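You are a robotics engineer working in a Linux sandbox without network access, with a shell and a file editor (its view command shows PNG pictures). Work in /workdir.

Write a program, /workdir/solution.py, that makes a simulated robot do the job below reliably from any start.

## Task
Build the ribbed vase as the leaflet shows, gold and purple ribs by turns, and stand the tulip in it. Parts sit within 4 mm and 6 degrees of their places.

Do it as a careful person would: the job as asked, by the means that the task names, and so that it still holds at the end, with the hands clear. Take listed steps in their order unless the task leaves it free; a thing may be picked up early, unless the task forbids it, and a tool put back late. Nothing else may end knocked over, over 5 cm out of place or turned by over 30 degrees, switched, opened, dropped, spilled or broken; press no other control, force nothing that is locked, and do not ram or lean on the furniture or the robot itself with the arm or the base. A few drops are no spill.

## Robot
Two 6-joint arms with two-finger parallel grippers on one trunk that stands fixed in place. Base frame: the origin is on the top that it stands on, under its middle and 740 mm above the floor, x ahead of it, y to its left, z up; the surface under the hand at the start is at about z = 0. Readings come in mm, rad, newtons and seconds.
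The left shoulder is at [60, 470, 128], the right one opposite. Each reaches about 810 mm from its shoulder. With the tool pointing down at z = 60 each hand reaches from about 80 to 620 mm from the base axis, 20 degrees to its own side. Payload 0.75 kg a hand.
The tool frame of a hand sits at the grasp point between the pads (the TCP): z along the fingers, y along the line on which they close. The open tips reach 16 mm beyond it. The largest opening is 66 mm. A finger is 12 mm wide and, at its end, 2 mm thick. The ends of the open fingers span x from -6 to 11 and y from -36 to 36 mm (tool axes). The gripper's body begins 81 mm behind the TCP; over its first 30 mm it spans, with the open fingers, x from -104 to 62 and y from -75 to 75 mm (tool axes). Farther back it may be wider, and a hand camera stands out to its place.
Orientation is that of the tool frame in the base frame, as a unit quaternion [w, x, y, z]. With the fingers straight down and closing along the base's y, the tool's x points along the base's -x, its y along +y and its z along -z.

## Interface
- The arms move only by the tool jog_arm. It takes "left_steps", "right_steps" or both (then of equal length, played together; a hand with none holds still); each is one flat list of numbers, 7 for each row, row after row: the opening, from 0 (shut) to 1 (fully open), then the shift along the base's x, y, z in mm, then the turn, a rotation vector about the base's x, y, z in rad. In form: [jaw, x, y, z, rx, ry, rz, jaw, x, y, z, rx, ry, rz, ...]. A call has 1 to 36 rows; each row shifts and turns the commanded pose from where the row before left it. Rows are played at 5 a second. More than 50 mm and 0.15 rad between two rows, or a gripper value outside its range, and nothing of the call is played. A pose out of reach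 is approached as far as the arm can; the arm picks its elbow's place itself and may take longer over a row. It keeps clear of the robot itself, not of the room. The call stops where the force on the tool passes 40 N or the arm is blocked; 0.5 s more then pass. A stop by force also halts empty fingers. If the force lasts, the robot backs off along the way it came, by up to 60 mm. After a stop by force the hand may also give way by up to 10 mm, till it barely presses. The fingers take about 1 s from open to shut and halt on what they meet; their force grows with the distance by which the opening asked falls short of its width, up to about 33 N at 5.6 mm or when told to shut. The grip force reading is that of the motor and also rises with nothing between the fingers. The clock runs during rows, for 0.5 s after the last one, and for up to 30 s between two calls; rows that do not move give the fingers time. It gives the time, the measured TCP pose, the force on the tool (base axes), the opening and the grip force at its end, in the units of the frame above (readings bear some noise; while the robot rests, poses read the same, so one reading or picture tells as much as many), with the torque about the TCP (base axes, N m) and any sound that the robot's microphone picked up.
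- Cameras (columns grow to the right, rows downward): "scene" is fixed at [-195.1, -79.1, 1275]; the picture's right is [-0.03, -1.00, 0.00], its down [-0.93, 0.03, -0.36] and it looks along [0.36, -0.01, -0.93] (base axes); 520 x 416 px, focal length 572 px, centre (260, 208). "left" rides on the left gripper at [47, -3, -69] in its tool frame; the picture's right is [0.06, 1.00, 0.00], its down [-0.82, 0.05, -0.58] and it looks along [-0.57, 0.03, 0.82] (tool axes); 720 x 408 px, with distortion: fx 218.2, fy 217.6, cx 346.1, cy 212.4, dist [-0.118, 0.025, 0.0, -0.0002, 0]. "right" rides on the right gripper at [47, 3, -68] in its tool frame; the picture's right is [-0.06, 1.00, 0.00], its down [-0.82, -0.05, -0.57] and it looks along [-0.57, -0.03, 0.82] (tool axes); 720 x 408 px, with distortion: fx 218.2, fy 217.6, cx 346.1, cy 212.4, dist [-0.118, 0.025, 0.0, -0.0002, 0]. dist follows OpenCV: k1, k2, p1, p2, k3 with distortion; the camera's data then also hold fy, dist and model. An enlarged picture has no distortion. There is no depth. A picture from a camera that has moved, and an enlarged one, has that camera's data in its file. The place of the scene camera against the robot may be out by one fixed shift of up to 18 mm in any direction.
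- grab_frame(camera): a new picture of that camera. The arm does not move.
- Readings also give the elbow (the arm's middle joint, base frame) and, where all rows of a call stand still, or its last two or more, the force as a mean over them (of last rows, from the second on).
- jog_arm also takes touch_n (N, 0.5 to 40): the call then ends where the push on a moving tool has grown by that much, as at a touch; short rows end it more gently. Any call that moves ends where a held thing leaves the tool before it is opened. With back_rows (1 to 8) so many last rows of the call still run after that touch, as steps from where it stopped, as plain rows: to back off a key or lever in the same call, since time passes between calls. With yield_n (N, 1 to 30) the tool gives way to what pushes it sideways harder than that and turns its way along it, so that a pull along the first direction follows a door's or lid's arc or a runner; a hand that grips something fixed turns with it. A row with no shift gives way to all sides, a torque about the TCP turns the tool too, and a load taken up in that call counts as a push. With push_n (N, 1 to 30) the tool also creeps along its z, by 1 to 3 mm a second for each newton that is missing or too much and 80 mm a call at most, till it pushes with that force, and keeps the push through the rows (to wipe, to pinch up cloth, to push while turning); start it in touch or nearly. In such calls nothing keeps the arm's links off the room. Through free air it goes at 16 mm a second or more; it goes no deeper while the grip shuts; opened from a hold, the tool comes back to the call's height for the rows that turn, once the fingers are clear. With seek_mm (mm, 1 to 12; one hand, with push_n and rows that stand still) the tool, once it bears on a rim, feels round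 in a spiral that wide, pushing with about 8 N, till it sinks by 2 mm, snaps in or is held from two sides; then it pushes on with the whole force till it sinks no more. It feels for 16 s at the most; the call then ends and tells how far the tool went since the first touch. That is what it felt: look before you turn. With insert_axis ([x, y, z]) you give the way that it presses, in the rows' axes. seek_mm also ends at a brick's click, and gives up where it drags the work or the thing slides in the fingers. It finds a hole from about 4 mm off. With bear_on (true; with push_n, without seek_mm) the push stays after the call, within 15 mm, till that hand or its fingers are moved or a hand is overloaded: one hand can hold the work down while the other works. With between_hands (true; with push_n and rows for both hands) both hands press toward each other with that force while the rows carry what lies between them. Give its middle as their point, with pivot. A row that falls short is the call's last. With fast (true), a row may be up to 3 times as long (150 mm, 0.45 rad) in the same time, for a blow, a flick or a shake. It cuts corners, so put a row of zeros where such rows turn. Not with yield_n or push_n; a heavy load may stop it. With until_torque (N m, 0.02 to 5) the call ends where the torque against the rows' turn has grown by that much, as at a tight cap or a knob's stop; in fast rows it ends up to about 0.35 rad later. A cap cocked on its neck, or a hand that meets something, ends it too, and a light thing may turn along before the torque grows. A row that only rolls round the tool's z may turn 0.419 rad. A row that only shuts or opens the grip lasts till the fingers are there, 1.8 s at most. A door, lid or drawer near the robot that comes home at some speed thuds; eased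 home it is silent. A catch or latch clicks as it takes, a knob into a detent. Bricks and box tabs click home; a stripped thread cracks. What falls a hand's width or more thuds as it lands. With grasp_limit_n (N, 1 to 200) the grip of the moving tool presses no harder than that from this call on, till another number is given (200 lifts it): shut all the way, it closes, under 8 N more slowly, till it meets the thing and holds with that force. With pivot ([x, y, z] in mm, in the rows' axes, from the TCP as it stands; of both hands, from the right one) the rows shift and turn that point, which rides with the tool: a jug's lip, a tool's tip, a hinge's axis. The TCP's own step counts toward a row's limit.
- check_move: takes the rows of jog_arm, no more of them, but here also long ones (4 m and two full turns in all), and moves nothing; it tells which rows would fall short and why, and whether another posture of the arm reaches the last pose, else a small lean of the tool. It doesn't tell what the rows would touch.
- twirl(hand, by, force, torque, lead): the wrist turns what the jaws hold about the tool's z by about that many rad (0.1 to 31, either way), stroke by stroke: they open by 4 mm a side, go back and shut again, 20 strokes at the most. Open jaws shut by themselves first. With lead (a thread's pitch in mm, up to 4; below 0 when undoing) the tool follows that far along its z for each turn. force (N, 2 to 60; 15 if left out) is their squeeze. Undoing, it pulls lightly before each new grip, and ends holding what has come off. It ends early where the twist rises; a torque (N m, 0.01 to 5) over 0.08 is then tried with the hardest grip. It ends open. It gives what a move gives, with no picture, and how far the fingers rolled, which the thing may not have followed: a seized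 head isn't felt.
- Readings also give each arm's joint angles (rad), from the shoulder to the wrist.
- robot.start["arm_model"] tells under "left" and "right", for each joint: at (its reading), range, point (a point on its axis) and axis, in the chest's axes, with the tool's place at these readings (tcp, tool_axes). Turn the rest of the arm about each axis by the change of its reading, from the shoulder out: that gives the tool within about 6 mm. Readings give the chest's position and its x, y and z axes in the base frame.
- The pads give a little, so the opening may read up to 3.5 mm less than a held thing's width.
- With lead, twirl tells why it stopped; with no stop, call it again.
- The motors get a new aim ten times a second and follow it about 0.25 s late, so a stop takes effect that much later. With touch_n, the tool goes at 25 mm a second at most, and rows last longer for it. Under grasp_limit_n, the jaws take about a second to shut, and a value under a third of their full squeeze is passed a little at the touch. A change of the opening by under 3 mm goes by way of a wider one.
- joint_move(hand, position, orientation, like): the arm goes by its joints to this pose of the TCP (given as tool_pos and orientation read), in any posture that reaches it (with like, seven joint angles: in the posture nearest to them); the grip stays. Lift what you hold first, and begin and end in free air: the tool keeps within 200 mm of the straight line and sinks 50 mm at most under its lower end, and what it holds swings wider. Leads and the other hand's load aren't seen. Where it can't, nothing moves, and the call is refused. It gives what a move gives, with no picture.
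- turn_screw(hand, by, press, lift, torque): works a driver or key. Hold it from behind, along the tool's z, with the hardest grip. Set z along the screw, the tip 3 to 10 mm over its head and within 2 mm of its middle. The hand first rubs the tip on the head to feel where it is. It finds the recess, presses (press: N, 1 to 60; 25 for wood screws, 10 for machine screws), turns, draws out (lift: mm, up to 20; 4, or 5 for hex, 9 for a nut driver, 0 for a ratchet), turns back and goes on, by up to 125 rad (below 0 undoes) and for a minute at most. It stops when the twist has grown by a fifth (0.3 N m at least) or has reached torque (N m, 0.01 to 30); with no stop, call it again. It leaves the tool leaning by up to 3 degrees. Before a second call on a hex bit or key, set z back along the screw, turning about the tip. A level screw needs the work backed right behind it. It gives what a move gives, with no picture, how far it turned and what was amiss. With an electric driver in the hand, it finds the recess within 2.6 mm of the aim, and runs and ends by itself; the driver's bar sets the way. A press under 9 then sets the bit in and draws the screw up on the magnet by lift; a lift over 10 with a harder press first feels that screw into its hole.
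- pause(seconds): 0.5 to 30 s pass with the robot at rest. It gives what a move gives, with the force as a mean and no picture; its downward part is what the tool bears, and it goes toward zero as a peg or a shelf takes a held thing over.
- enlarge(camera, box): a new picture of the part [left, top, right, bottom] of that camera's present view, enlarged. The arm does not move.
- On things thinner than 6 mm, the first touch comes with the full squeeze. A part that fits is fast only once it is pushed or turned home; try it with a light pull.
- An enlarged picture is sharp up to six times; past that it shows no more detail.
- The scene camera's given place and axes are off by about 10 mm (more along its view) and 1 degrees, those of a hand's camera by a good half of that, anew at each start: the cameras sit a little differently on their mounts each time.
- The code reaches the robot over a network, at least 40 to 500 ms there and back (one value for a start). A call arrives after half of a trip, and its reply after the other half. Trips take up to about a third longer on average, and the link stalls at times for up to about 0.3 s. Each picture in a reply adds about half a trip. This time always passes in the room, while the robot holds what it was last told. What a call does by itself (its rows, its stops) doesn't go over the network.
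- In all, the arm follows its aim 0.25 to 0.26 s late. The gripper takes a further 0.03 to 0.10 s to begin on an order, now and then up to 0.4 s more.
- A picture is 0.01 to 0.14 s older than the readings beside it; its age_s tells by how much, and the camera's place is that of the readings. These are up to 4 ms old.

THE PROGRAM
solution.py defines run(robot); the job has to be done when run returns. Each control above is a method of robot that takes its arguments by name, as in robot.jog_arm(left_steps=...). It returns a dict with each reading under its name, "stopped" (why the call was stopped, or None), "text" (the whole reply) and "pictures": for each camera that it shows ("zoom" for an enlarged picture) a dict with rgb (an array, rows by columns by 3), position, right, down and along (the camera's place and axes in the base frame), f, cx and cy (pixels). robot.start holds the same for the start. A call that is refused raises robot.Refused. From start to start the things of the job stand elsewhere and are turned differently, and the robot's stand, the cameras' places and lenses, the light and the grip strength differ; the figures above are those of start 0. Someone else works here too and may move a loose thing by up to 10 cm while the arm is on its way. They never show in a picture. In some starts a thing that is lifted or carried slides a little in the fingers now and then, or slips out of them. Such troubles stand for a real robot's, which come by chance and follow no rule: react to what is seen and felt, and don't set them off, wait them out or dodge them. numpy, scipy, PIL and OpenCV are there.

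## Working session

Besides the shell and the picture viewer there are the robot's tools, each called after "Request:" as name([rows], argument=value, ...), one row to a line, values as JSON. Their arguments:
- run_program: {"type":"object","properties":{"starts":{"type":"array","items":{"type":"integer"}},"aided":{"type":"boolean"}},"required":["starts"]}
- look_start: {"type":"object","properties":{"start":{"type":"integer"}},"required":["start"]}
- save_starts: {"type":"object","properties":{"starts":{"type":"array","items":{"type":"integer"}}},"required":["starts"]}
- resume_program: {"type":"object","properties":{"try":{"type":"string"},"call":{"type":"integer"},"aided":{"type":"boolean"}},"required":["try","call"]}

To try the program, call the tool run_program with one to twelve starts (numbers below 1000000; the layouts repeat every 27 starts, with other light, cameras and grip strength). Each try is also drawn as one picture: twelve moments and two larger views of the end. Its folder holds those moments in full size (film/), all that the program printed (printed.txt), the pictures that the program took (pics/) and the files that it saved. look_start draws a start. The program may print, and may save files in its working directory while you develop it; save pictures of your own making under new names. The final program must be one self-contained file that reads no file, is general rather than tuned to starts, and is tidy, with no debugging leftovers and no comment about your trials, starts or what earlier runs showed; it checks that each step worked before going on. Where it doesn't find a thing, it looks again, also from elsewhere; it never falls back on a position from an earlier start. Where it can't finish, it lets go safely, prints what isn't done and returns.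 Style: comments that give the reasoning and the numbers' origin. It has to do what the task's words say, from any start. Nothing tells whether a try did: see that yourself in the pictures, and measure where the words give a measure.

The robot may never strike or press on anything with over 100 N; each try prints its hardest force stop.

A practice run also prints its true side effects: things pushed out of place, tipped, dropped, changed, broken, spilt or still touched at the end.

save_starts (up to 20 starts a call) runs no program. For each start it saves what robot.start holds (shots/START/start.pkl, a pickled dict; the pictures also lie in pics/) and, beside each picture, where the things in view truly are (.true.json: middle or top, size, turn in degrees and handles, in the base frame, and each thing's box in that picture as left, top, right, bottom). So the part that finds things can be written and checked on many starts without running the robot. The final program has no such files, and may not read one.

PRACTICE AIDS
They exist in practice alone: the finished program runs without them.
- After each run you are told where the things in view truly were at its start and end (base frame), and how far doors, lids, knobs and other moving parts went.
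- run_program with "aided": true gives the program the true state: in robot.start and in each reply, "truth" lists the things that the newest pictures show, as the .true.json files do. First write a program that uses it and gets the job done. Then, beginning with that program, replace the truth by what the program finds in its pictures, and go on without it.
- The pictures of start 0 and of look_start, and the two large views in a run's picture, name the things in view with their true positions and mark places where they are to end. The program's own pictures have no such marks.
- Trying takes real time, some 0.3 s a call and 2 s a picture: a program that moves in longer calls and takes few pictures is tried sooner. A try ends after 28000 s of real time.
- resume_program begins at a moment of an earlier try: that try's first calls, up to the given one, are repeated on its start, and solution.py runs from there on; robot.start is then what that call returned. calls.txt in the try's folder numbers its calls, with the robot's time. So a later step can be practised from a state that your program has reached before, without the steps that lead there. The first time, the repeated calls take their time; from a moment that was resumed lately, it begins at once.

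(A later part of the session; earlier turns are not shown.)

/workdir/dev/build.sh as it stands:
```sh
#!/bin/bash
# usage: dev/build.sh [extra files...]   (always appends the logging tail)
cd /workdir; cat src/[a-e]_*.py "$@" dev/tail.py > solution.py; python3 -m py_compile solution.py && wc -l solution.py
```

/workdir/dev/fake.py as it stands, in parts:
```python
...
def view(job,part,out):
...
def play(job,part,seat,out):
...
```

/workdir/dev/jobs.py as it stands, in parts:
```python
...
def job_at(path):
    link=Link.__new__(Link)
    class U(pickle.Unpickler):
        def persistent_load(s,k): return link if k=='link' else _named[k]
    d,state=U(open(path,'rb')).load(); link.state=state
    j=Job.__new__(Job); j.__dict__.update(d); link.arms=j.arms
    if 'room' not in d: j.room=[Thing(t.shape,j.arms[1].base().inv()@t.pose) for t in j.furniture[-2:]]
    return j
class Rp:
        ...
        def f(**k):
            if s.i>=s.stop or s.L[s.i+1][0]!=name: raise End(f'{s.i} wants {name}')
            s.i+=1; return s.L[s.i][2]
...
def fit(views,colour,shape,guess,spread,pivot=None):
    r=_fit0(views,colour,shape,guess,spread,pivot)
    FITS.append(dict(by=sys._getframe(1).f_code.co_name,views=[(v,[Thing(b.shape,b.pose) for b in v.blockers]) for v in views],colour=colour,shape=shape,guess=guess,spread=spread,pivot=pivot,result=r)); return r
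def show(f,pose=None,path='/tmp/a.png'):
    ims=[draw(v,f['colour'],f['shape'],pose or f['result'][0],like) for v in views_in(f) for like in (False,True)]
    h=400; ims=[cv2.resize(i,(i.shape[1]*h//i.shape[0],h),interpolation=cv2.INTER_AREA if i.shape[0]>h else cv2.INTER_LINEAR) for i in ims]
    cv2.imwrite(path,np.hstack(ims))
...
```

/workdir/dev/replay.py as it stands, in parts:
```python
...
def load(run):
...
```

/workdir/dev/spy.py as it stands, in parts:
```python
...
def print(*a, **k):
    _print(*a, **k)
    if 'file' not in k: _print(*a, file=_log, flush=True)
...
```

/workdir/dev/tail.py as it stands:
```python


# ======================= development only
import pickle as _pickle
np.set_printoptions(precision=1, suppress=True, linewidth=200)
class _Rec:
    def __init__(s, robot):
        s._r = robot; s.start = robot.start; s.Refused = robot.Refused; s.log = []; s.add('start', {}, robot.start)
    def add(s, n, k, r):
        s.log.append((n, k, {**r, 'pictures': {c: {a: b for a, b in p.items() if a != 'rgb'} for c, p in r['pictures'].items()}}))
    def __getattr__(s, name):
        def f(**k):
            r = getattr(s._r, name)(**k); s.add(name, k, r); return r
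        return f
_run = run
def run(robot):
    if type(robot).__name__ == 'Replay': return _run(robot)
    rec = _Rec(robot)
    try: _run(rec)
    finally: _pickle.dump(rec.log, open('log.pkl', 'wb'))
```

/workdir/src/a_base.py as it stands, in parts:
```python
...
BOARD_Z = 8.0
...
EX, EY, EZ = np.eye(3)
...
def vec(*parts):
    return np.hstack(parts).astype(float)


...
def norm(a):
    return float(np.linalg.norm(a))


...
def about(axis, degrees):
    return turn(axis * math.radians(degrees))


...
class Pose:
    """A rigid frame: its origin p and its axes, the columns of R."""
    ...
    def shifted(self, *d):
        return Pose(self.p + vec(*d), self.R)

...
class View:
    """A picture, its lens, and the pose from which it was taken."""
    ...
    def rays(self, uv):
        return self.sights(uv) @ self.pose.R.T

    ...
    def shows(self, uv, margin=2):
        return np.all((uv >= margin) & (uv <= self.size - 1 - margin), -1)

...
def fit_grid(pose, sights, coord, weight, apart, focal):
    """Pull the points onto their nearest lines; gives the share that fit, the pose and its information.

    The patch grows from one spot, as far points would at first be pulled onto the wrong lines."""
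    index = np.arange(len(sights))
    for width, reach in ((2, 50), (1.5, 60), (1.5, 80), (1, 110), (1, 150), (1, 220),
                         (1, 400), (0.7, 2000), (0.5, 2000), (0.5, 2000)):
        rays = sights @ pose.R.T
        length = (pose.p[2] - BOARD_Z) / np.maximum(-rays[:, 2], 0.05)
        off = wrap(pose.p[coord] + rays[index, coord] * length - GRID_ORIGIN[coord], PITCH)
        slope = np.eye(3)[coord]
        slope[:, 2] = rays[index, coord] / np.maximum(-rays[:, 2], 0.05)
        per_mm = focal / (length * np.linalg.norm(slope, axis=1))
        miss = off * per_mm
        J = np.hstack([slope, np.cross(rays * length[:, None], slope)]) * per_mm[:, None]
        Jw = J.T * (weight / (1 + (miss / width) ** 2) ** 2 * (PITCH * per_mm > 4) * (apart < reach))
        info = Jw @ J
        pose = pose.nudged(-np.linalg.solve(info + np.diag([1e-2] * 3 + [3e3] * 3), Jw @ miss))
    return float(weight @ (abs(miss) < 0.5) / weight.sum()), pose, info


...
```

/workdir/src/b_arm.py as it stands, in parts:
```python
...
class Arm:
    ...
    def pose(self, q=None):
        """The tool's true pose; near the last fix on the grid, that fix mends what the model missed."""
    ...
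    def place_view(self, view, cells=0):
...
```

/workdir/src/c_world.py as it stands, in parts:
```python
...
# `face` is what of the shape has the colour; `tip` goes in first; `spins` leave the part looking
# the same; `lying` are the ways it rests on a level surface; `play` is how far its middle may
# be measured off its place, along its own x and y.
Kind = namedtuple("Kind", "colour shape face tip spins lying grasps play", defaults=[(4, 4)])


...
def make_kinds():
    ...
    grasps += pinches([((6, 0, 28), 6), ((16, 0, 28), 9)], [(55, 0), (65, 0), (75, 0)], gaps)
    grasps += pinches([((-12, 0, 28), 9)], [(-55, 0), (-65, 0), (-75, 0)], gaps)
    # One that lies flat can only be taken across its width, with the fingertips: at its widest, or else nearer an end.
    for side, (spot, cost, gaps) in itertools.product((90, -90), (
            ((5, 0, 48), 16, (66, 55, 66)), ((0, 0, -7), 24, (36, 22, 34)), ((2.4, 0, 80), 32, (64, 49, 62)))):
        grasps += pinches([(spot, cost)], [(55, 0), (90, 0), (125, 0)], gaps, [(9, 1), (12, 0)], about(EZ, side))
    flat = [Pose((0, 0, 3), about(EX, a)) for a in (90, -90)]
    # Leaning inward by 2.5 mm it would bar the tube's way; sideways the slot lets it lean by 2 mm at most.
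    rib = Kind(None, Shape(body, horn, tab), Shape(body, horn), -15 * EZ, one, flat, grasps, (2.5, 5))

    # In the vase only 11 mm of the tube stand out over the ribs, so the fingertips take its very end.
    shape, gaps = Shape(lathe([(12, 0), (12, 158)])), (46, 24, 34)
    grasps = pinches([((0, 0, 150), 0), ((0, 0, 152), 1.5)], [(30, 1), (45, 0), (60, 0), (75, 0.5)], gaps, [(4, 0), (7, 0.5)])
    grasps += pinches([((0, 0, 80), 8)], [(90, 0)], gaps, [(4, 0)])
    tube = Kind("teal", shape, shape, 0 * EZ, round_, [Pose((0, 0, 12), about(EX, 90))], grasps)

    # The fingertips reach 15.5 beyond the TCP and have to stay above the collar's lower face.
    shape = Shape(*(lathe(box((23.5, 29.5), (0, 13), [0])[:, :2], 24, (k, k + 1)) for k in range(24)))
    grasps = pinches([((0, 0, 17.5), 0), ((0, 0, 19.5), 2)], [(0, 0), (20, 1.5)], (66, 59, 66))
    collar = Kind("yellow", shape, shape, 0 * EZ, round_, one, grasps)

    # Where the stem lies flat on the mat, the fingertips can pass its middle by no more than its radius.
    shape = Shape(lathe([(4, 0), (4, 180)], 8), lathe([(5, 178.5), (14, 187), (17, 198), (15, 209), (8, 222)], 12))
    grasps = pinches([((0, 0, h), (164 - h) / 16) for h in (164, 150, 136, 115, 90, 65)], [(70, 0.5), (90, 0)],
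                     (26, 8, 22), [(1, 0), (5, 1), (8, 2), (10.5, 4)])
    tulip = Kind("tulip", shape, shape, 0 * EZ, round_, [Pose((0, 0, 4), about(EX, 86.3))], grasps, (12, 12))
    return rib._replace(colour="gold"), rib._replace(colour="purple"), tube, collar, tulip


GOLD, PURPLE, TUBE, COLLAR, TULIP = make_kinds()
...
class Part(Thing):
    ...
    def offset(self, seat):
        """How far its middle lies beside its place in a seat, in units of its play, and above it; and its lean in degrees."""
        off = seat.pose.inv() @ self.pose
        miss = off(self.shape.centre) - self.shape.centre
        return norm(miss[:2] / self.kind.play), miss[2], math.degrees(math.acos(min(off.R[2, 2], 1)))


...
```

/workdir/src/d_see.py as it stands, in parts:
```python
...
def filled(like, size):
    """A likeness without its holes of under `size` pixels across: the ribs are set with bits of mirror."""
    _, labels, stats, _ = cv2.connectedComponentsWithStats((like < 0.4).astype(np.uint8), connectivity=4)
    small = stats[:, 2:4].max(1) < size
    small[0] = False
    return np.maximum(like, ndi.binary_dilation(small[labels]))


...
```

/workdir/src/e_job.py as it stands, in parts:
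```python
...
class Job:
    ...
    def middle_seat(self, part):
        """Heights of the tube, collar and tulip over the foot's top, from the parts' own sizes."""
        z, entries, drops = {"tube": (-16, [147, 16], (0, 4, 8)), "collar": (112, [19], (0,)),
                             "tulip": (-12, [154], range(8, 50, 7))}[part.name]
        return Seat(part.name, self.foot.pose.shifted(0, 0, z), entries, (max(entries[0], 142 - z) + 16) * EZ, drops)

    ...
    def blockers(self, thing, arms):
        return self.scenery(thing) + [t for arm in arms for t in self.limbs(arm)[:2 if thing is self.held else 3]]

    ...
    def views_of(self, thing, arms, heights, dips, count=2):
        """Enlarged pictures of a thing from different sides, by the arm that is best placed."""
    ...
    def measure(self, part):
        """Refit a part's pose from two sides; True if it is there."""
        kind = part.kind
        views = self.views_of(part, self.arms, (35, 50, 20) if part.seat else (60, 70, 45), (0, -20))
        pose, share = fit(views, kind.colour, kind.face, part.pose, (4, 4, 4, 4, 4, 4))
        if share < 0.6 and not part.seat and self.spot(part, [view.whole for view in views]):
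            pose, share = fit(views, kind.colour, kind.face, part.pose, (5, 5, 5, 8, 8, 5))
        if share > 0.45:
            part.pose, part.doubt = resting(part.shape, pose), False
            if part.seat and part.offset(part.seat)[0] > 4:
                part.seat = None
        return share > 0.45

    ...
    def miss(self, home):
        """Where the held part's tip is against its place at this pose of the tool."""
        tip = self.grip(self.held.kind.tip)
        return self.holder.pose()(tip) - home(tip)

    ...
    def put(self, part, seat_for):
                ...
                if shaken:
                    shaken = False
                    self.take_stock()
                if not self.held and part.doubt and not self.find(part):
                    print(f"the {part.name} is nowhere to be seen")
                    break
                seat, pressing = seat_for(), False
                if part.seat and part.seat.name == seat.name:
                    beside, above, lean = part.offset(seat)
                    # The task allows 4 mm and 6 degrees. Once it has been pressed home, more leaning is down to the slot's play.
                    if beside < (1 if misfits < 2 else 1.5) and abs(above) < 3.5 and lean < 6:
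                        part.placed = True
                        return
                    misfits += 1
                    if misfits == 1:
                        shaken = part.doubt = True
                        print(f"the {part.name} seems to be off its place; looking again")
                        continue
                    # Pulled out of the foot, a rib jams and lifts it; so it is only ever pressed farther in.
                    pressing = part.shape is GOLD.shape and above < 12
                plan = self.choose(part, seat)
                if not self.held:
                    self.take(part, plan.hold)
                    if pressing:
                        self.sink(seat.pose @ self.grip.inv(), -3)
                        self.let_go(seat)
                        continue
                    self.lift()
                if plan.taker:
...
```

View /tmp/a.png

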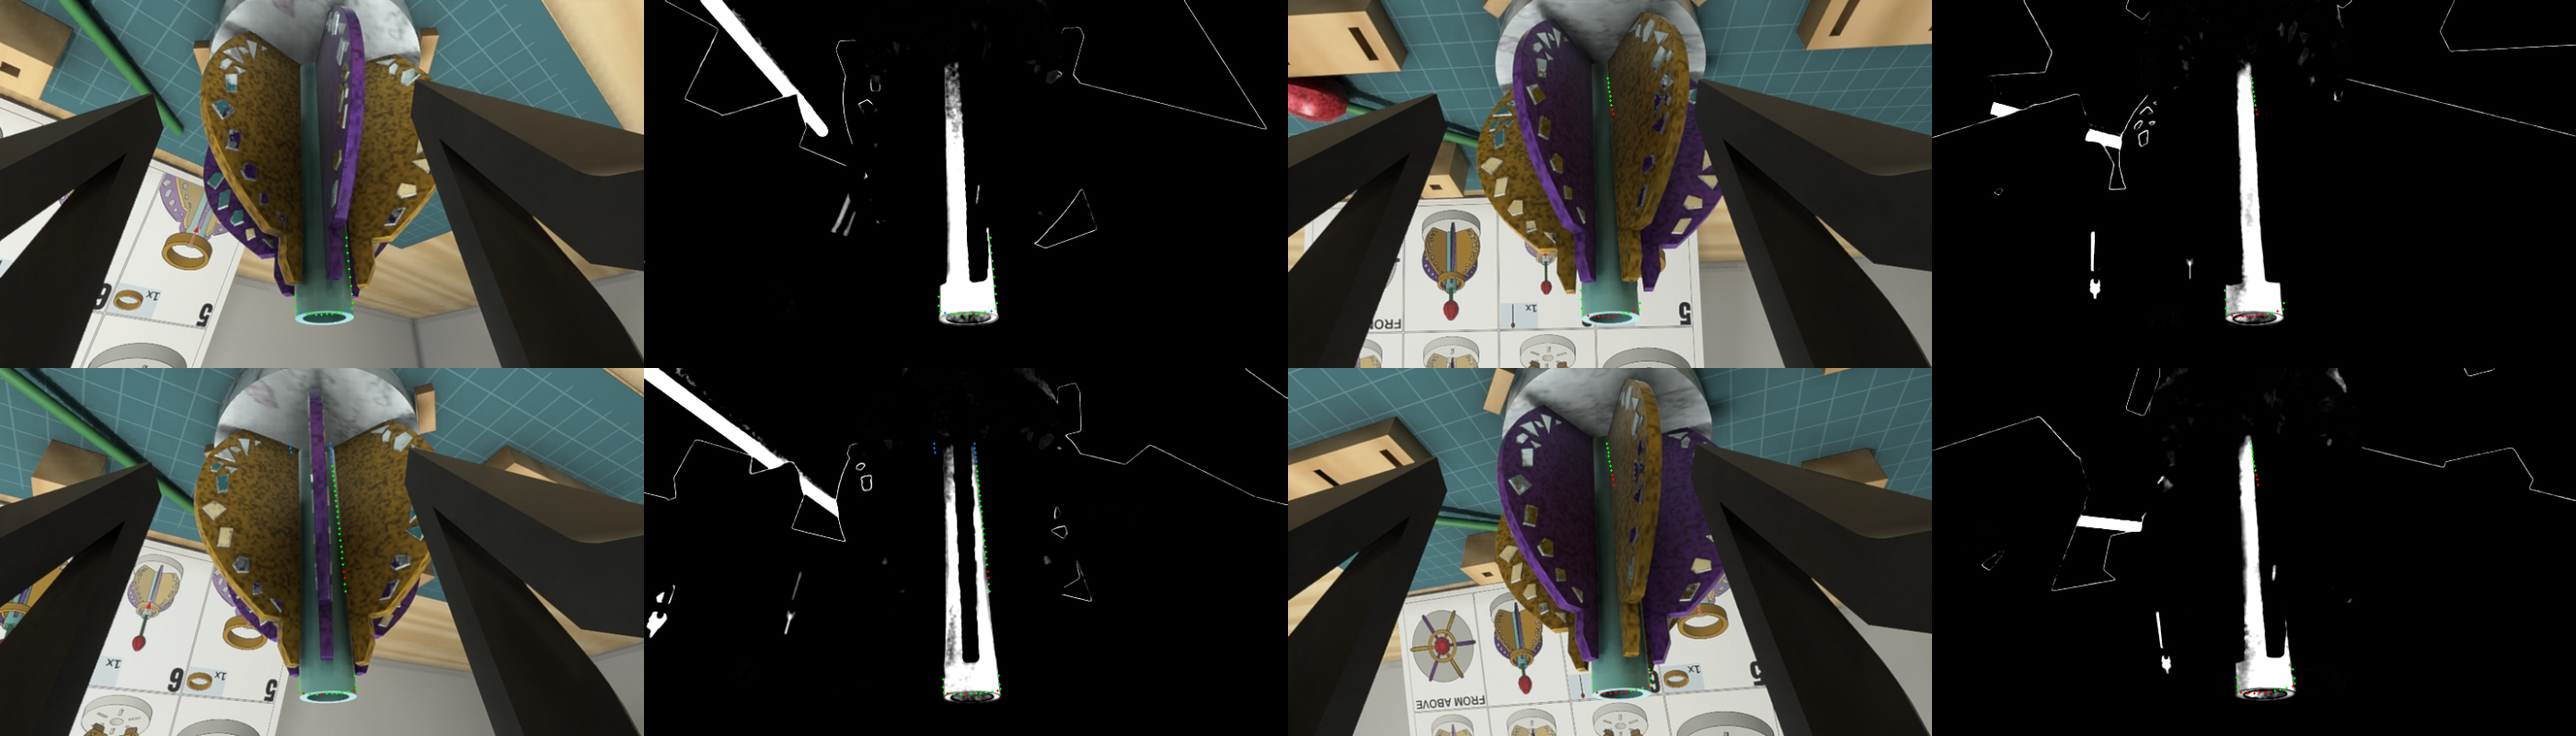

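```bash
cd /workdir; cat > dev/tubes.py <<'E'
exec(open('/workdir/dev/jobs.py').read())
import re,os
def cases(name,k,runs):
    for d in runs:
        run=d.split('/')[-1]
        if not os.path.exists(d+'/spy.txt') or not os.path.exists(d+'/log.pkl'): continue
        ms=re.findall(r'#(\d+)\] measure '+name+r' True.* off ',open(d+'/spy.txt').read())
        ns=sorted(int(f.split('job')[-1][:-4]) for f in glob.glob(d+'/job*.pkl'))
        if not ms or len(ns)<=k: continue
        L=load(run)
        for m in ms[:2 if '126' in run else 1]:
            try: j=job_at(d+f'/job{ns[k]}.pkl')
            except Exception as e: print(run,'skip',e); break
            part=j.parts[k]; views=[]
            idx=[i for i in range(int(m)-12,int(m)+1) if L[i][0]=='enlarge'][-2:]
            seat=j.middle_seat(part); part.pose,part.seat=seat.pose,seat
            for i in idx:
                for ii in (i-1,i):
                    n,kk,r=L[ii]; j.link.state.update(r); a=j.arms[kk['camera']=='right']
                    v=a.place_view(View(r['pictures']['zoom' if n=='enlarge' else a.side]))
                v.blockers=j.blockers(part,j.arms); views.append(v)
            yield run,j,part,views
E
cat > /tmp/t.py <<'E'
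exec(open('/workdir/dev/tubes.py').read())
_like=likeness
def lk(view,colour):
    l=_like(view,colour)
    return filled(l,26*view.f[0]/norm(vec(0,0,170)-view.pose.p)) if FILL else l
likeness=lk
for run,j,part,views in cases('tube',6,sorted(glob.glob('/workdir/runs/02[3-7]_*')+glob.glob('/workdir/runs/031_*'))):
    out=[]
    for FILL,sp,dz in ((0,4,0),(0,.2,0),(1,.2,0),(1,.2,-8)):
        g=part.seat.pose.shifted(0,0,dz)
        part.pose,s=fit(views,'teal',TUBE.face,g,(4,4,4,sp,sp,sp),Pose(g(152*EZ)) if sp<1 else None)
        out.append(f"{s:.2f} {vec(part.offset(part.seat))}")
    print(run,' | '.join(out),flush=True)
E
timeout 550 python3 /tmp/t.py 2>&1 | tail -40
```

```text
Traceback (most recent call last):
  File "/tmp/t.py", line 7, in <module>
    for run,j,part,views in cases('tube',6,sorted(glob.glob('/workdir/runs/02[3-7]_*')+glob.glob('/workdir/runs/031_*'))):
                            ~~~~~^^^^^^^^^^^^^^^^^^^^^^^^^^^^^^^^^^^^^^^^^^^^^^^^^^^^^^^^^^^^^^^^^^^^^^^^^^^^^^^^^^^^^^^^
  File "<string>", line 20, in cases
  File "<string>", line 525, in place_view
  File "<string>", line 465, in learn
  File "<string>", line 439, in mount
  File "<string>", line 100, in nudged
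  File "<string>", line 57, in turn
cv2.error: OpenCV(4.12.0) /io/opencv/modules/calib3d/src/calibration_base.cpp:131: error: (-2:Unspecified error) in function 'void cv::Rodrigues(cv::InputArray, cv::OutputArray, cv::OutputArray)'
> Input matrix must be 1x3 or 3x1 for a rotation vector, or 3x3 for a rotation matrix:
>     '((srcSz == Size(3, 1) || srcSz == Size(1, 3)) && srccn == 1) || (srcSz == Size(1, 1) && srccn == 3) || (srcSz == Size(3, 3) && srccn == 1)'
> where
>     'srcSz' is [1 x 1]
```

```bash
cd /workdir; sed -i "s/02\[3-7\]_/02[467]_/" /tmp/t.py; sed -i "s/            part=j.parts\[k\]; views=\[\]/            if len(j.arms[0].errors)!=22: break\n            part=j.parts[k]; views=[]/" dev/tubes.py; timeout 550 python3 /tmp/t.py 2>&1 | tail -40
```

```text
024_start102 0.00 [ 0. -0.  0.] | 0.00 [ 0. -0.  0.] | 0.00 [ 0. -0.  0.] | 0.00 [ 0. -8.  0.]
024_start105 0.33 [ 1.1 -2.5  4.7] | 0.25 [ 2.4 -6.1  0. ] | 0.17 [ 2.4 -6.4  0. ] | 0.16 [ 2.3 -3.2  0. ]
024_start107 0.30 [1.2 0.6 3. ] | 0.23 [1.9 0.6 0. ] | 0.23 [1.9 0.4 0. ] | 0.23 [1.9 0.2 0. ]
026_start108 0.00 [0. 0. 0.] | 0.00 [ 0. -0.  0.] | 0.00 [ 0. -0.  0.] | 0.00 [ 0. -8.  0.]
026_start109 0.00 [0. 0. 0.] | 0.00 [0. 0. 0.] | 0.00 [0. 0. 0.] | 0.00 [ 0. -8.  0.]
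026_start110 0.53 [0.3 0.4 2.1] | 0.47 [0.5 0.3 0. ] | 0.47 [0.5 0.4 0. ] | 0.47 [ 0.7 -0.1  0. ]
027_start112 0.00 [ 0. -0.  0.] | 0.00 [ 0. -0.  0.] | 0.00 [ 0. -0.  0.] | 0.00 [ 0. -8.  0.]
027_start114 0.00 [ 0. -0.  0.] | 0.00 [ 0. -0.  0.] | 0.00 [ 0. -0.  0.] | 0.00 [ 0. -8.  0.]
027_start115 0.00 [ 0. -0.  0.] | 0.00 [0. 0. 0.] | 0.00 [0. 0. 0.] | 0.00 [ 0. -8.  0.]
027_start117 0.07 [ 0.9 -3.3  5.7] | 0.00 [0. 0. 0.] | 0.00 [0. 0. 0.] | 0.00 [ 0. -8.  0.]
027_start118 0.00 [0. 0. 0.] | 0.00 [0. 0. 0.] | 0.00 [0. 0. 0.] | 0.00 [ 0. -8.  0.]
031_start118 0.07 [ 1.  -3.6  6.4] | 0.00 [ 0.2 -0.   0. ] | 0.40 [ 5.9 -8.6  0. ] | 0.40 [ 5.9 -9.   0. ]
031_start123 0.07 [ 0.3 -5.6  1.1] | 0.03 [ 0.4 -5.3  0. ] | 0.07 [ 0.5 -6.4  0. ] | 0.40 [ 5.3 -6.3  0. ]
031_start125 0.00 [0. 0. 0.] | 0.00 [0. 0. 0.] | 0.00 [0. 0. 0.] | 0.00 [ 0. -8.  0.]
031_start126 0.33 [ 0.4 -4.6  1.9] | 0.30 [ 0.9 -4.7  0. ] | 0.33 [ 0.9 -4.7  0. ] | 0.33 [ 0.9 -5.1  0. ]
031_start126 0.05 [0.4 0.3 2.3] | 0.03 [1.1 1.1 0. ] | 0.03 [1.1 1.1 0. ] | 0.03 [ 0.7 -2.7  0. ]
```

```bash
cd /workdir; cat > /tmp/t2.py <<'E'
exec(open('/workdir/dev/tubes.py').read())
for run,j,part,views in cases('tube',6,['/workdir/runs/031_start125']):
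    print([ (v.pose.p,v.fixed) for v in views], part.name, part.pose.p, [(p.name,p.pose and p.pose.p) for p in j.parts])
    r=fit(views,'teal',TUBE.face,part.pose,(4,4,4,4,4,4)); show(FITS[-1])
E
python3 /tmp/t2.py; ls runs/031_start125/job*
```

```text
[(array([-114.7,  127. ,  206.2]), True), (array([-114.7,  127. ,  206.2]), False)] tube [ 0.2 -1.5 14.2] [('gold rib 1', array([  1.2, -35.4,  30. ])), ('gold rib 2', array([33. , 18.9, 31.4])), ('gold rib 3', array([-31. ,  21.4,  31.8])), ('purple rib 1', array([ 0.7, 35.6, 31. ])), ('purple rib 2', array([ 31.6, -19.2,  30.7])), ('purple rib 3', array([-30.8, -18. ,  31. ])), ('tube', array([ 0.2, -1.5, 14.2])), ('collar', array([ -59. , -336.3,    2.1])), ('tulip', array([127.5,  76.9,  18.9]))]
runs/031_start125/job140.pkl
runs/031_start125/job18.pkl
runs/031_start125/job195.pkl
runs/031_start125/job269.pkl
runs/031_start125/job317.pkl
runs/031_start125/job369.pkl
runs/031_start125/job429.pkl
runs/031_start125/job481.pkl
runs/031_start125/job69.pkl
```

```bash
cd /workdir; grep "measure tube" runs/031_start125/spy.txt; sed -n 417,430p runs/031_start125/calls.txt; cat dev/replay.py
```

```text
[1100 #429] measure tube True est [ 0.1 -2.1 93.8] err [-0.9 -2.1  0.8] tilt 2/0 yaw 1/-59 [0.97] off [0.6 0.5 1.5]
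417 1066.6 s jog_arm
418 1068.7 s jog_arm
419 1070.4 s jog_arm
420 1071.7 s jog_arm
421 1074.2 s jog_arm
422 1076.7 s jog_arm
423 1086.6 s jog_arm
424 1093.1 s jog_arm
425 1093.2 s grab_frame
426 1093.8 s enlarge
427 1099.6 s jog_arm
428 1099.8 s grab_frame
429 1100.3 s enlarge
430 1107.0 s jog_arm
import pickle, cv2, glob, numpy as np
def load(run):
    path=sorted(glob.glob(f'/workdir/runs/{run}*/log.pkl'))[-1]
    L=pickle.load(open(path,'rb'))
    files={}
    for f in sorted(glob.glob(path[:-7]+'pics/*.png'),key=lambda f:int(f.split('/')[-1].split('_')[0])): files.setdefault(f.split('_')[-1][:-4],[]).append(f)
    for n,k,r in L:
        for c,p in r['pictures'].items():
            if 'rgb' not in p: p['file']=files[c].pop(0); p['rgb']=cv2.imread(p['file'])[...,::-1].copy()
    return L
class End(BaseException): pass
class Replay:
    replay=True
    class Refused(Exception): pass
    def __init__(s,run): s.L=load(run); s.start=s.L[0][2]; s.i=0
    def __getattr__(s,name):
        def f(**k):
            s.i+=1
            if s.i>=len(s.L) or s.L[s.i][0]!=name: raise End(f'{s.i} {name}')
            return s.L[s.i][2]
        return f
```

```bash
cd /workdir; python3 - <<'E'
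s=open('dev/tubes.py').read()
s=s.replace("                for ii in (i-1,i):\n","                for ii in range(i-8,i): j.link.state.update(L[ii][2])\n                for ii in (i-1,i):\n")
open('dev/tubes.py','w').write(s)
E
timeout 570 python3 /tmp/t.py 2>&1 | tail -40
```

```text
024_start102 0.97 [0.4 0.3 2. ] | 0.95 [0.2 0.3 0. ] | 0.93 [ 0.2 -0.2  0. ] | 0.95 [ 0.2 -0.3  0. ]
024_start105 0.80 [ 0.2 -2.9  1.2] | 0.78 [ 0.4 -3.   0. ] | 0.68 [ 0.4 -3.1  0. ] | 0.65 [ 0.4 -3.2  0. ]
024_start107 0.93 [0.5 0.1 0.8] | 0.95 [0.3 0.2 0. ] | 0.95 [ 0.3 -0.1  0. ] | 0.93 [ 0.3 -0.1  0. ]
026_start108 0.91 [0.3 0.1 1.5] | 0.74 [ 0.3 -0.   0.1] | 0.74 [ 0.3 -0.   0.1] | 0.74 [ 0.3 -0.   0.1]
026_start109 0.91 [0.4 0.4 1.8] | 0.81 [0.3 0.4 0.2] | 0.81 [0.3 0.4 0.2] | 0.81 [0.3 0.3 0.2]
026_start110 0.91 [0.4 0.1 1.2] | 0.90 [ 0.4 -0.   0. ] | 0.90 [ 0.4 -0.2  0. ] | 0.90 [ 0.4 -0.2  0. ]
027_start112 0.75 [1.  0.5 3.5] | 0.86 [ 0.3 -0.3  0. ] | 0.90 [ 0.3 -0.4  0. ] | 0.90 [ 0.3 -0.5  0. ]
027_start114 0.95 [0.6 0.2 0.9] | 0.95 [0.7 0.1 0. ] | 0.95 [0.7 0.1 0. ] | 0.95 [0.7 0.  0. ]
027_start115 0.87 [0.3 0.5 1.5] | 0.91 [0.1 0.5 0.2] | 0.92 [0.1 0.1 0.2] | 0.92 [0.1 0.1 0.2]
027_start117 0.78 [ 0.3 -0.2  1.4] | 0.67 [ 0.7 -0.6  0. ] | 0.68 [ 0.7 -0.7  0. ] | 0.67 [ 0.7 -0.7  0. ]
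027_start118 0.85 [0.3 0.2 1.6] | 0.88 [ 0.3 -0.2  0. ] | 0.90 [ 0.3 -0.3  0. ] | 0.90 [ 0.3 -0.4  0. ]
031_start118 0.93 [0.4 0.2 1.8] | 0.91 [ 0.2 -0.   0. ] | 0.93 [ 0.2 -0.3  0. ] | 0.93 [ 0.2 -0.4  0. ]
031_start123 0.88 [0.4 0.5 1.3] | 0.90 [0.8 0.3 0. ] | 0.90 [0.8 0.1 0. ] | 0.88 [0.8 0.  0. ]
031_start125 0.96 [0.2 0.6 1.7] | 0.86 [0.3 0.7 0.1] | 0.86 [0.3 0.6 0.1] | 0.86 [0.3 0.6 0.1]
031_start126 0.83 [ 1.  -3.1  3.8] | 0.80 [ 0.3 -4.   0. ] | 0.82 [ 0.3 -4.   0. ] | 0.80 [ 0.3 -4.1  0. ]
031_start126 0.76 [ 1.7 -2.   6. ] | 0.81 [ 0.4 -3.7  0.3] | 0.83 [ 0.4 -3.6  0.3] | 0.83 [ 0.5 -3.7  0.3]
```

```bash
cd /workdir; python3 - <<'E'
def edit(path,pairs):
    s=open(path).read()
    for a,b in pairs:
        assert s.count(a)==1,(path,a,s.count(a)); s=s.replace(a,b)
    open(path,'w').write(s)
edit('src/a_base.py',[("        length = (pose.p[2] - BOARD_Z) / np.maximum(-rays[:, 2], 0.05)\n","        length = max(pose.p[2] - BOARD_Z, 20) / np.maximum(-rays[:, 2], 0.05)\n")])
edit('src/e_job.py',[
('''        kind = part.kind
        views = self.views_of(part, self.arms, (35, 50, 20) if part.seat else (60, 70, 45), (0, -20))
        pose, share = fit(views, kind.colour, kind.face, part.pose, (4, 4, 4, 4, 4, 4))
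''','''        kind, spread, pivot = part.kind, (4, 4, 4, 4, 4, 4), None
        if part.seat and part.seat.name == "tube":
            # Between the ribs the tube has no room to lean, and little but its top shows.
            spread, pivot = (4, 4, 4, 0.2, 0.2, 0.2), Pose(part.pose(152 * EZ))
        views = self.views_of(part, self.arms, (35, 50, 20) if part.seat else (60, 70, 45), (0, -20))
        pose, share = fit(views, kind.colour, kind.face, part.pose, spread, pivot)
'''),
('''                    beside, above, lean = part.offset(seat)
                    # The task allows 4 mm and 6 degrees. Once it has been pressed home, more leaning is down to the slot's play.
                    if beside < (1 if misfits < 2 else 1.5) and abs(above) < 3.5 and lean < 6:
''','''                    beside, above, lean = part.offset(seat)
                    # No part can lie deeper than its seat. Once it has been pressed home, it is given more play.
                    if beside < (1 if misfits < 2 else 1.5) and above < 3.5 and lean < 1:
'''),
('''                    # Pulled out of the foot, a rib jams and lifts it; so it is only ever pressed farther in.
                    pressing = part.shape is GOLD.shape and above < 12
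''','''                    # Pulled out of the foot, a rib or the tube jams and lifts it; so they are only ever pressed farther in.
                    pressing = part.name not in ("collar", "tulip") and above < 12
'''),
])
edit('src/c_world.py',[
('''# the same; `lying` are the ways it rests on a level surface; `play` is how far its middle may
# be measured off its place, along its own x and y.
Kind = namedtuple("Kind", "colour shape face tip spins lying grasps play", defaults=[(4, 4)])
''','''# the same; `lying` are the ways it rests on a level surface; `play` is how far it may be measured
# off its place, along its own x and y and in degrees of lean: by default, what the task allows.
Kind = namedtuple("Kind", "colour shape face tip spins lying grasps play", defaults=[(4, 4, 6)])
'''),
("one, flat, grasps, (2.5, 5))","one, flat, grasps, (2.5, 5, 6))"),
('''    tulip = Kind("tulip", shape, shape, 0 * EZ, round_, [Pose((0, 0, 4), about(EX, 86.3))], grasps, (12, 12))
''','''    # In the tube it leans by up to 4 degrees, and the little that shows of it tells its lean to 3 degrees only.
    tulip = Kind("tulip", shape, shape, 0 * EZ, round_, [Pose((0, 0, 4), about(EX, 86.3))], grasps, (12, 12, 9))
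'''),
('''        """How far its middle lies beside its place in a seat, in units of its play, and above it; and its lean in degrees."""
''','''        """How far it lies beside its place in a seat, above it, and how it leans; the first and last in units of its play."""
'''),
("        return norm(miss[:2] / self.kind.play), miss[2], math.degrees(math.acos(min(off.R[2, 2], 1)))\n",
 "        return norm(miss[:2] / self.kind.play[:2]), miss[2], math.degrees(math.acos(min(off.R[2, 2], 1))) / self.kind.play[2]\n"),
])
E
grep -h "measure .* rib . True.* off " runs/02[4-7]*/spy.txt runs/031*/spy.txt | grep -o "off .*" | tr -d '[]' | python3 -c "
import sys,numpy as np
R=np.array([[float(x) for x in l.split()[1:]] for l in sys.stdin]); print(len(R)); np.set_printoptions(precision=1,suppress=True,linewidth=200)
for k in range(3): print(np.sort(R[:,k])[[0,1,2]],np.sort(R[:,k])[-14:])"
for s in 123 125 118 126; do echo $s; grep -v "choose\|measure_foot\|^==\| take " runs/031_start$s/spy.txt | grep "lower\|^[a-z]" | sed 's/est.*calls/calls/' | tr '\n' ';' | cut -c1-900; echo; done
```

```text
106
[0.  0.  0.1] [0.6 0.6 0.7 0.7 0.7 0.7 0.8 0.8 0.8 0.9 0.9 0.9 1.1 1.2]
[-0.4 -0.3 -0.2] [1.6 1.6 1.6 1.7 1.7 1.8 1.8 1.8 1.8 1.8 1.8 1.9 2.  2.1]
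[0.  0.  0.1] [0.9 0.9 0.9 0.9 0.9 1.  1.  1.  1.  1.1 1.1 1.1 1.1 1.2]
123
[171 #60] lower True calls 15;[280 #107] lower True calls 12;[401 #157] lower True calls 16;[663 #253] lower True calls 34;[799 #308] lower True calls 19;[915 #358] lower True calls 17;[1052 #410] lower True calls 17;[1176 #457] lower True calls 11;[1314 #512] lower True calls 19;

125
[147 #58] lower True calls 13;[348 #130] lower True calls 14;[478 #185] lower True calls 20;[675 #258] lower True calls 15;[796 #307] lower True calls 13;[913 #358] lower True calls 16;[1069 #418] lower True calls 24;[1225 #471] lower True calls 11;[1368 #524] lower True calls 17;

118
[150 #58] lower True calls 14;[374 #132] lower True calls 14;[518 #192] lower True calls 25;[735 #275] lower True calls 25;[862 #325] lower True calls 15;[977 #373] lower True calls 14;[1133 #429] lower True calls 21;[1259 #476] lower True calls 11;[1407 #528] lower True calls 15;

126
[152 #60] lower True calls 16;[332 #134] lower True calls 15;[452 #185] lower True calls 15;[629 #253] lower True calls 13;[756 #304] lower True calls 15;[866 #351] lower True calls 13;[1018 #409] lower True calls 21;the tube seems to be off its place; looking again;[1214 #478] lower True calls 24;the fingers missed the tube;the tube is nowhere to be seen;the tube is not in its place; not put in: tube, collar, tulip;
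```

```bash
cd /workdir; dev/build.sh dev/spy.py
```

```text
1968 solution.py
```

Request:
run_program(starts=[126,136,138,140,144,156], aided=true)

```text
start 126: the program ran to its end; ended at 1288 s after 512 calls; force stops 0; side effects: none; picture: runs/032_start126/film.png
truly, at the start (base frame, mm): gold vase rib middle [280.0, 85.0, 84.0], turned -180.0 degrees; purple vase rib middle [280.0, -185.0, 84.0], turned -180.0 degrees; gold vase rib middle [290.0, 140.0, 84.0], turned 0.0 degrees; purple vase rib middle [290.0, -240.0, 84.0], turned 0.0 degrees; gold vase rib middle [280.0, 195.0, 84.0], turned -180.0 degrees; purple vase rib middle [280.0, -295.0, 84.0], turned -180.0 degrees; teal vase tube middle [415.0, 100.0, 87.0], turned -90.0 degrees; gold vase collar middle [259.0, -356.0, 15.0], turned 153.0 degrees; red glitter tulip middle [378.0, -171.0, 19.0], turned -35.0 degrees; marble vase foot middle [315.0, -50.0, 19.0], turned -90.0 degrees; teal project board middle [340.0, -50.0, 22.0], turned -90.0 degrees; vase leaflet middle [596.0, -166.0, 133.0], turned -91.0 degrees
truly, at the end (base frame, mm): gold vase rib middle [316.0, -92.0, 88.0], turned -90.0 degrees; purple vase rib middle [316.0, -9.0, 88.0], turned 90.0 degrees; gold vase rib middle [351.0, -30.0, 88.0], turned 30.0 degrees; purple vase rib middle [351.0, -71.0, 88.0], turned -30.0 degrees; gold vase rib middle [280.0, -30.0, 88.0], turned 151.0 degrees; purple vase rib middle [280.0, -71.0, 88.0], turned -150.0 degrees; teal vase tube middle [316.0, -51.0, 93.0], turned 180.0 degrees; gold vase collar middle [316.0, -50.0, 149.0], turned 118.0 degrees; red glitter tulip middle [318.0, -54.0, 129.0], turned 77.0 degrees

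start 136: the program ran to its end; ended at 1344 s after 549 calls; force stops 0; side effects: none; picture: runs/032_start136/film.png
truly, at the start (base frame, mm): gold vase rib middle [280.0, 85.0, 84.0], turned -180.0 degrees; purple vase rib middle [280.0, -185.0, 84.0], turned -180.0 degrees; gold vase rib middle [290.0, 140.0, 84.0], turned 0.0 degrees; purple vase rib middle [290.0, -240.0, 84.0], turned 0.0 degrees; gold vase rib middle [280.0, 195.0, 84.0], turned -180.0 degrees; purple vase rib middle [280.0, -295.0, 84.0], turned -180.0 degrees; teal vase tube middle [415.0, 100.0, 87.0], turned -90.0 degrees; gold vase collar middle [431.0, -309.0, 15.0], turned 87.0 degrees; red glitter tulip middle [378.0, -214.0, 19.0], turned -179.0 degrees; marble vase foot middle [315.0, -50.0, 19.0], turned -90.0 degrees; teal project board middle [340.0, -50.0, 22.0], turned -90.0 degrees; vase leaflet middle [594.0, 33.0, 133.0], turned -91.0 degrees
truly, at the end (base frame, mm): gold vase rib middle [316.0, -91.0, 88.0], turned -91.0 degrees; purple vase rib middle [316.0, -9.0, 88.0], turned 90.0 degrees; gold vase rib middle [352.0, -30.0, 88.0], turned 29.0 degrees; purple vase rib middle [351.0, -71.0, 88.0], turned -31.0 degrees; gold vase rib middle [280.0, -29.0, 88.0], turned 150.0 degrees; purple vase rib middle [280.0, -70.0, 88.0], turned -151.0 degrees; teal vase tube middle [316.0, -50.0, 93.0], turned 179.0 degrees; gold vase collar middle [316.0, -50.0, 149.0], turned 68.0 degrees; red glitter tulip middle [316.0, -48.0, 129.0], turned -72.0 degrees

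start 138: the program ran to its end; ended at 1400 s after 526 calls; force stops 0; side effects: none; picture: runs/032_start138/film.png
truly, at the start (base frame, mm): gold vase rib middle [180.0, 135.0, 84.0], turned -180.0 degrees; purple vase rib middle [180.0, -135.0, 84.0], turned -180.0 degrees; gold vase rib middle [190.0, 190.0, 84.0], turned 0.0 degrees; purple vase rib middle [190.0, -190.0, 84.0], turned 0.0 degrees; gold vase rib middle [180.0, 245.0, 84.0], turned -180.0 degrees; purple vase rib middle [180.0, -245.0, 84.0], turned -180.0 degrees; teal vase tube middle [315.0, 150.0, 87.0], turned -90.0 degrees; gold vase collar middle [335.0, 75.0, 15.0], turned 8.0 degrees; red glitter tulip middle [338.0, -101.0, 19.0], turned 179.0 degrees; marble vase foot middle [215.0, 0.0, 19.0], turned -90.0 degrees; teal project board middle [240.0, 0.0, 22.0], turned -90.0 degrees; vase leaflet middle [504.0, -39.0, 133.0], turned -93.0 degrees
truly, at the end (base frame, mm): gold vase rib middle [216.0, -42.0, 88.0], turned -90.0 degrees; purple vase rib middle [215.0, 40.0, 88.0], turned 91.0 degrees; gold vase rib middle [251.0, 20.0, 88.0], turned 31.0 degrees; purple vase rib middle [251.0, -21.0, 88.0], turned -30.0 degrees; gold vase rib middle [180.0, 19.0, 88.0], turned 150.0 degrees; purple vase rib middle [180.0, -21.0, 88.0], turned -150.0 degrees; teal vase tube middle [215.0, -1.0, 93.0], turned -59.0 degrees; gold vase collar middle [215.0, -2.0, 149.0], turned -126.0 degrees; red glitter tulip middle [217.0, 1.0, 129.0], turned -99.0 degrees
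the purple rib 1 seems to be off its place; looking again

start 140: the program ran to its end; ended at 1332 s after 518 calls; force stops 0; side effects: none; picture: runs/032_start140/film.png
truly, at the start (base frame, mm): gold vase rib middle [180.0, 35.0, 84.0], turned 180.0 degrees; purple vase rib middle [180.0, -235.0, 84.0], turned 180.0 degrees; gold vase rib middle [190.0, 90.0, 84.0], turned 0.0 degrees; purple vase rib middle [190.0, -290.0, 84.0], turned 0.0 degrees; gold vase rib middle [180.0, 145.0, 84.0], turned 180.0 degrees; purple vase rib middle [180.0, -345.0, 84.0], turned 180.0 degrees; teal vase tube middle [315.0, 50.0, 87.0], turned -90.0 degrees; gold vase collar middle [308.0, -406.0, 15.0], turned 153.0 degrees; red glitter tulip middle [369.0, -134.0, 15.0], turned 16.0 degrees; vase leaflet middle [510.0, -100.0, 133.0], turned -90.0 degrees; marble vase foot middle [215.0, -100.0, 19.0], turned -90.0 degrees; teal project board middle [240.0, -100.0, 22.0], turned -90.0 degrees
truly, at the end (base frame, mm): gold vase rib middle [216.0, -140.0, 88.0], turned -90.0 degrees; purple vase rib middle [216.0, -58.0, 88.0], turned 90.0 degrees; gold vase rib middle [252.0, -78.0, 88.0], turned 30.0 degrees; purple vase rib middle [251.0, -119.0, 88.0], turned -30.0 degrees; gold vase rib middle [180.0, -78.0, 88.0], turned 150.0 degrees; purple vase rib middle [181.0, -119.0, 88.0], turned -150.0 degrees; teal vase tube middle [216.0, -99.0, 93.0], turned 152.0 degrees; gold vase collar middle [215.0, -99.0, 149.0], turned 76.0 degrees; red glitter tulip middle [216.0, -96.0, 129.0], turned -162.0 degrees; marble vase foot middle [216.0, -99.0, 19.0], turned -90.0 degrees; teal project board middle [240.0, -100.0, 22.0], turned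 -90.0 degrees

start 144: the program ran to its end; ended at 1214 s after 464 calls; force stops 0; side effects: none; picture: runs/032_start144/film.png
truly, at the start (base frame, mm): gold vase rib middle [180.0, 35.0, 84.0], turned -180.0 degrees; purple vase rib middle [180.0, -235.0, 84.0], turned -180.0 degrees; gold vase rib middle [190.0, 90.0, 84.0], turned 0.0 degrees; purple vase rib middle [190.0, -290.0, 84.0], turned 0.0 degrees; gold vase rib middle [180.0, 145.0, 84.0], turned -180.0 degrees; purple vase rib middle [180.0, -345.0, 84.0], turned -180.0 degrees; teal vase tube middle [315.0, 50.0, 87.0], turned -90.0 degrees; gold vase collar middle [341.0, -347.0, 15.0], turned 126.0 degrees; red glitter tulip middle [375.0, -209.0, 15.0], turned 165.0 degrees; vase leaflet middle [510.0, -100.0, 133.0], turned -90.0 degrees; marble vase foot middle [215.0, -100.0, 19.0], turned -90.0 degrees; teal project board middle [240.0, -100.0, 22.0], turned -90.0 degrees
truly, at the end (base frame, mm): gold vase rib middle [216.0, -140.0, 88.0], turned -90.0 degrees; purple vase rib middle [216.0, -58.0, 88.0], turned 90.0 degrees; gold vase rib middle [252.0, -78.0, 88.0], turned 30.0 degrees; purple vase rib middle [251.0, -119.0, 88.0], turned -30.0 degrees; gold vase rib middle [180.0, -79.0, 88.0], turned 150.0 degrees; purple vase rib middle [180.0, -119.0, 88.0], turned -150.0 degrees; teal vase tube middle [216.0, -99.0, 93.0], turned 59.0 degrees; gold vase collar middle [217.0, -99.0, 149.0], turned -70.0 degrees; red glitter tulip middle [219.0, -101.0, 129.0], turned -73.0 degrees; marble vase foot middle [216.0, -99.0, 19.0], turned -90.0 degrees; teal project board middle [240.0, -100.0, 22.0], turned -90.0 degrees

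start 156: the program ran to its end; ended at 1524 s after 587 calls; force stops 0; side effects: none; picture: runs/032_start156/film.png
truly, at the start (base frame, mm): gold vase rib middle [180.0, 35.0, 84.0], turned -180.0 degrees; purple vase rib middle [180.0, -235.0, 84.0], turned -180.0 degrees; gold vase rib middle [190.0, 90.0, 84.0], turned 0.0 degrees; purple vase rib middle [190.0, -290.0, 84.0], turned 0.0 degrees; gold vase rib middle [180.0, 145.0, 84.0], turned -180.0 degrees; purple vase rib middle [180.0, -345.0, 84.0], turned -180.0 degrees; teal vase tube middle [315.0, 50.0, 87.0], turned -90.0 degrees; gold vase collar middle [253.0, -226.0, 15.0], turned 176.0 degrees; red glitter tulip middle [370.0, -173.0, 19.0], turned -176.0 degrees; vase leaflet middle [510.0, -100.0, 133.0], turned -90.0 degrees; marble vase foot middle [215.0, -100.0, 19.0], turned -90.0 degrees; teal project board middle [240.0, -100.0, 22.0], turned -90.0 degrees
truly, at the end (base frame, mm): gold vase rib middle [216.0, -140.0, 88.0], turned -90.0 degrees; purple vase rib middle [215.0, -58.0, 88.0], turned 91.0 degrees; gold vase rib middle [251.0, -78.0, 88.0], turned 30.0 degrees; purple vase rib middle [251.0, -119.0, 88.0], turned -30.0 degrees; gold vase rib middle [180.0, -79.0, 88.0], turned 150.0 degrees; purple vase rib middle [180.0, -120.0, 88.0], turned -149.0 degrees; teal vase tube middle [215.0, -99.0, 93.0], turned -60.0 degrees; gold vase collar middle [216.0, -99.0, 149.0], turned 117.0 degrees; red glitter tulip middle [214.0, -102.0, 129.0], turned 13.0 degrees; marble vase foot middle [215.0, -99.0, 19.0], turned -90.0 degrees; teal project board middle [240.0, -100.0, 22.0], turned -90.0 degrees
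the purple rib 1 has slid too far in the fingers
```

```bash
cd /workdir; ls dev/resume.txt 2>&1; wc -l src/*.py | tail -1; for s in 138 156; do echo "--- $s"; sed -n '/== purple rib 1/,/== purple rib 2/p' runs/032_start$s/spy.txt | grep -v measure_foot | cut -c1-210; done; for s in 126 136 138 140 144 156; do echo -n "$s: "; grep "lower" runs/032_start$s/spy.txt | sed 's/.*lower \([A-Za-z]*\).*calls/\1/' | tr '\n' ';'; echo; done
```

```text
ls: cannot access 'dev/resume.txt': No such file or directory
 1872 total
--- 138
== purple rib 1 from call 168
[427 #168] choose purple rib 1 right>air score -11 at [-14.   0. 102.] z [ 0.6  0.  -0.8] drop 0
[464 #178] take gap 6.0 [1.0] slip [-0.3  0.   0.1  0.   0.1  0. ]
[506 #190] measure_grip est [  5.1  12.  281.7] err [0.1 0.  0.7] tilt 10/11 yaw 90/90 tip moved [ 0.3 -0.2  1.7] turned [-0.1  0.5  0. ] [0.94]
[540 #202] take gap 6.0 [0.98] slip [-0.  -0.   0.3 -0.   0.1  0. ]
[540 #202] choose purple rib 1 left>90 score -10 at [ 6.  0. 28.] z [-0.8  0.  -0.6] drop 0
[569 #215] measure_grip est [  1.1  58.  124.5] err [-0.9  0.   0.5] tilt 1/1 yaw 91/91 tip moved [ 0.4  0.2 -1. ] turned [-0.2  1.  -0.5] [0.96]
[614 #231] lower True est [-0.1 37.5 89.4] err [-1.1  4.5 -0.6] tilt 1/5 yaw 90/90 calls 15
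[646 #243] measure purple rib 1 True est [ 0.2 36.2 91. ] err [0.2 1.2 0. ] tilt 3/3 yaw 91/90 [1.0] off [1.5 2.8 0.6]
the purple rib 1 seems to be off its place; looking again
[651 #245] take_stock base [array([-214.5,    0.7,    3.6]), array([-224.2,   -0.5,   -0.2])]
[671 #251] measure purple rib 1 True est [ 0.1 35.9 91.2] err [0.1 0.9 0.2] tilt 4/3 yaw 90/90 [0.98] off [1.6 3.  0.6]
[671 #251] choose purple rib 1 left>90 score -6 at [ 6.  0. 90.] z [-0.5  0.  -0.9] drop 0
[692 #260] take gap 5.7 [0.89] slip [-0.4 -0.   0.5 -0.   0.2  0. ]
[726 #274] measure purple rib 1 True est [-0.3 39.9 88.9] err [-0.3 -0.1  0.9] tilt 0/0 yaw 91/91 [0.99] off [0.  0.7 0. ]
== purple rib 2 from call 274
--- 156
== purple rib 1 from call 202
[487 #202] choose purple rib 1 right>90 score -9 at [ 6.  0. 60.] z [-0.3  0.  -1. ] drop 0
[518 #212] take gap 5.7 [0.5] slip [-0.1  0.   0.6  0.  -0.1  0. ]
[592 #229] measure_grip est [  0.4  63.3 121.6] err [-0.6  0.3  0.6] tilt 1/0 yaw 90/90 tip moved [-1.7 -1.6 -0.8] turned [ 0.2  0.3 -0.2] [1.0]
the purple rib 1 has slid too far in the fingers
[630 #240] measure_grip est [  0.2  62.8 162. ] err [-0.8  0.8  1. ] tilt 1/0 yaw 90/90 tip moved [ 0.6 -0.1 -0.5] turned [-0. -0.  0.] [1.0]
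[654 #244] take_stock base [array([-210.8,  102.4,    3.9]), array([-212.9,   98.5,    0.9])]
[654 #244] choose purple rib 1 right>rack -135 score -4 at [ 6.  0. 60.] z [-0.3  0.  -1. ] drop 0
[685 #252] measure_grip est [ -24.5 -134.3  117.3] err [-0.5 -0.3  0.3] tilt 1/1 yaw 0/0 tip moved [-2.2  2.1 -0.8] turned [-0.3 -0.4 -0.1] [0.72]
[715 #264] lower True est [ -24.6 -133.3   84.5] err [-0.6 -0.3  0.5] tilt 0/2 yaw -0/0 calls 11
[740 #274] measure purple rib 1 True est [ -24.6 -134.8   85.1] err [-0.6 -0.8  1.1] tilt 0/0 yaw -0/0 [0.71] off [0.2 1.1 0. ]
[740 #274] choose purple rib 1 right>90 score -10 at [ 6.  0. 60.] z [-0.3  0.  -1. ] drop 0
[767 #284] take gap 5.5 [0.77] slip [-0.5 -0.  -0.1  0.  -0.1 -0. ]
[844 #301] measure_grip est [  1.6  58.2 119.8] err [-0.4  0.2  0.8] tilt 1/1 yaw 90/91 tip moved [-1.6  1.8  1.8] turned [-0.2 -0.8 -0. ] [0.95]
[878 #315] lower True est [ 0.4 41.7 88.1] err [-0.6  0.7  0.1] tilt 0/0 yaw 90/90 calls 13
[904 #326] measure purple rib 1 True est [ 0.1 41.  88.8] err [0.1 0.  0.8] tilt 0/0 yaw 89/90 [1.0] off [0.1 0.6 0. ]
== purple rib 2 from call 326
126: True 13;True 15;True 15;True 12;True 15;True 11;True 20;True 8;True 20;
136: True 15;True 14;True 15;True 22;True 13;True 13;True 18;True 10;True 23;
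138: True 15;True 15;True 14;True 15;True 14;True 11;True 16;True 13;True 16;
140: True 13;True 15;True 17;True 34;True 13;True 14;True 20;True 11;True 15;
144: True 11;True 14;True 13;True 13;True 13;True 11;True 18;True 11;True 17;
156: True 13;True 11;True 27;True 11;True 13;True 15;True 16;True 22;True 11;True 20;
```

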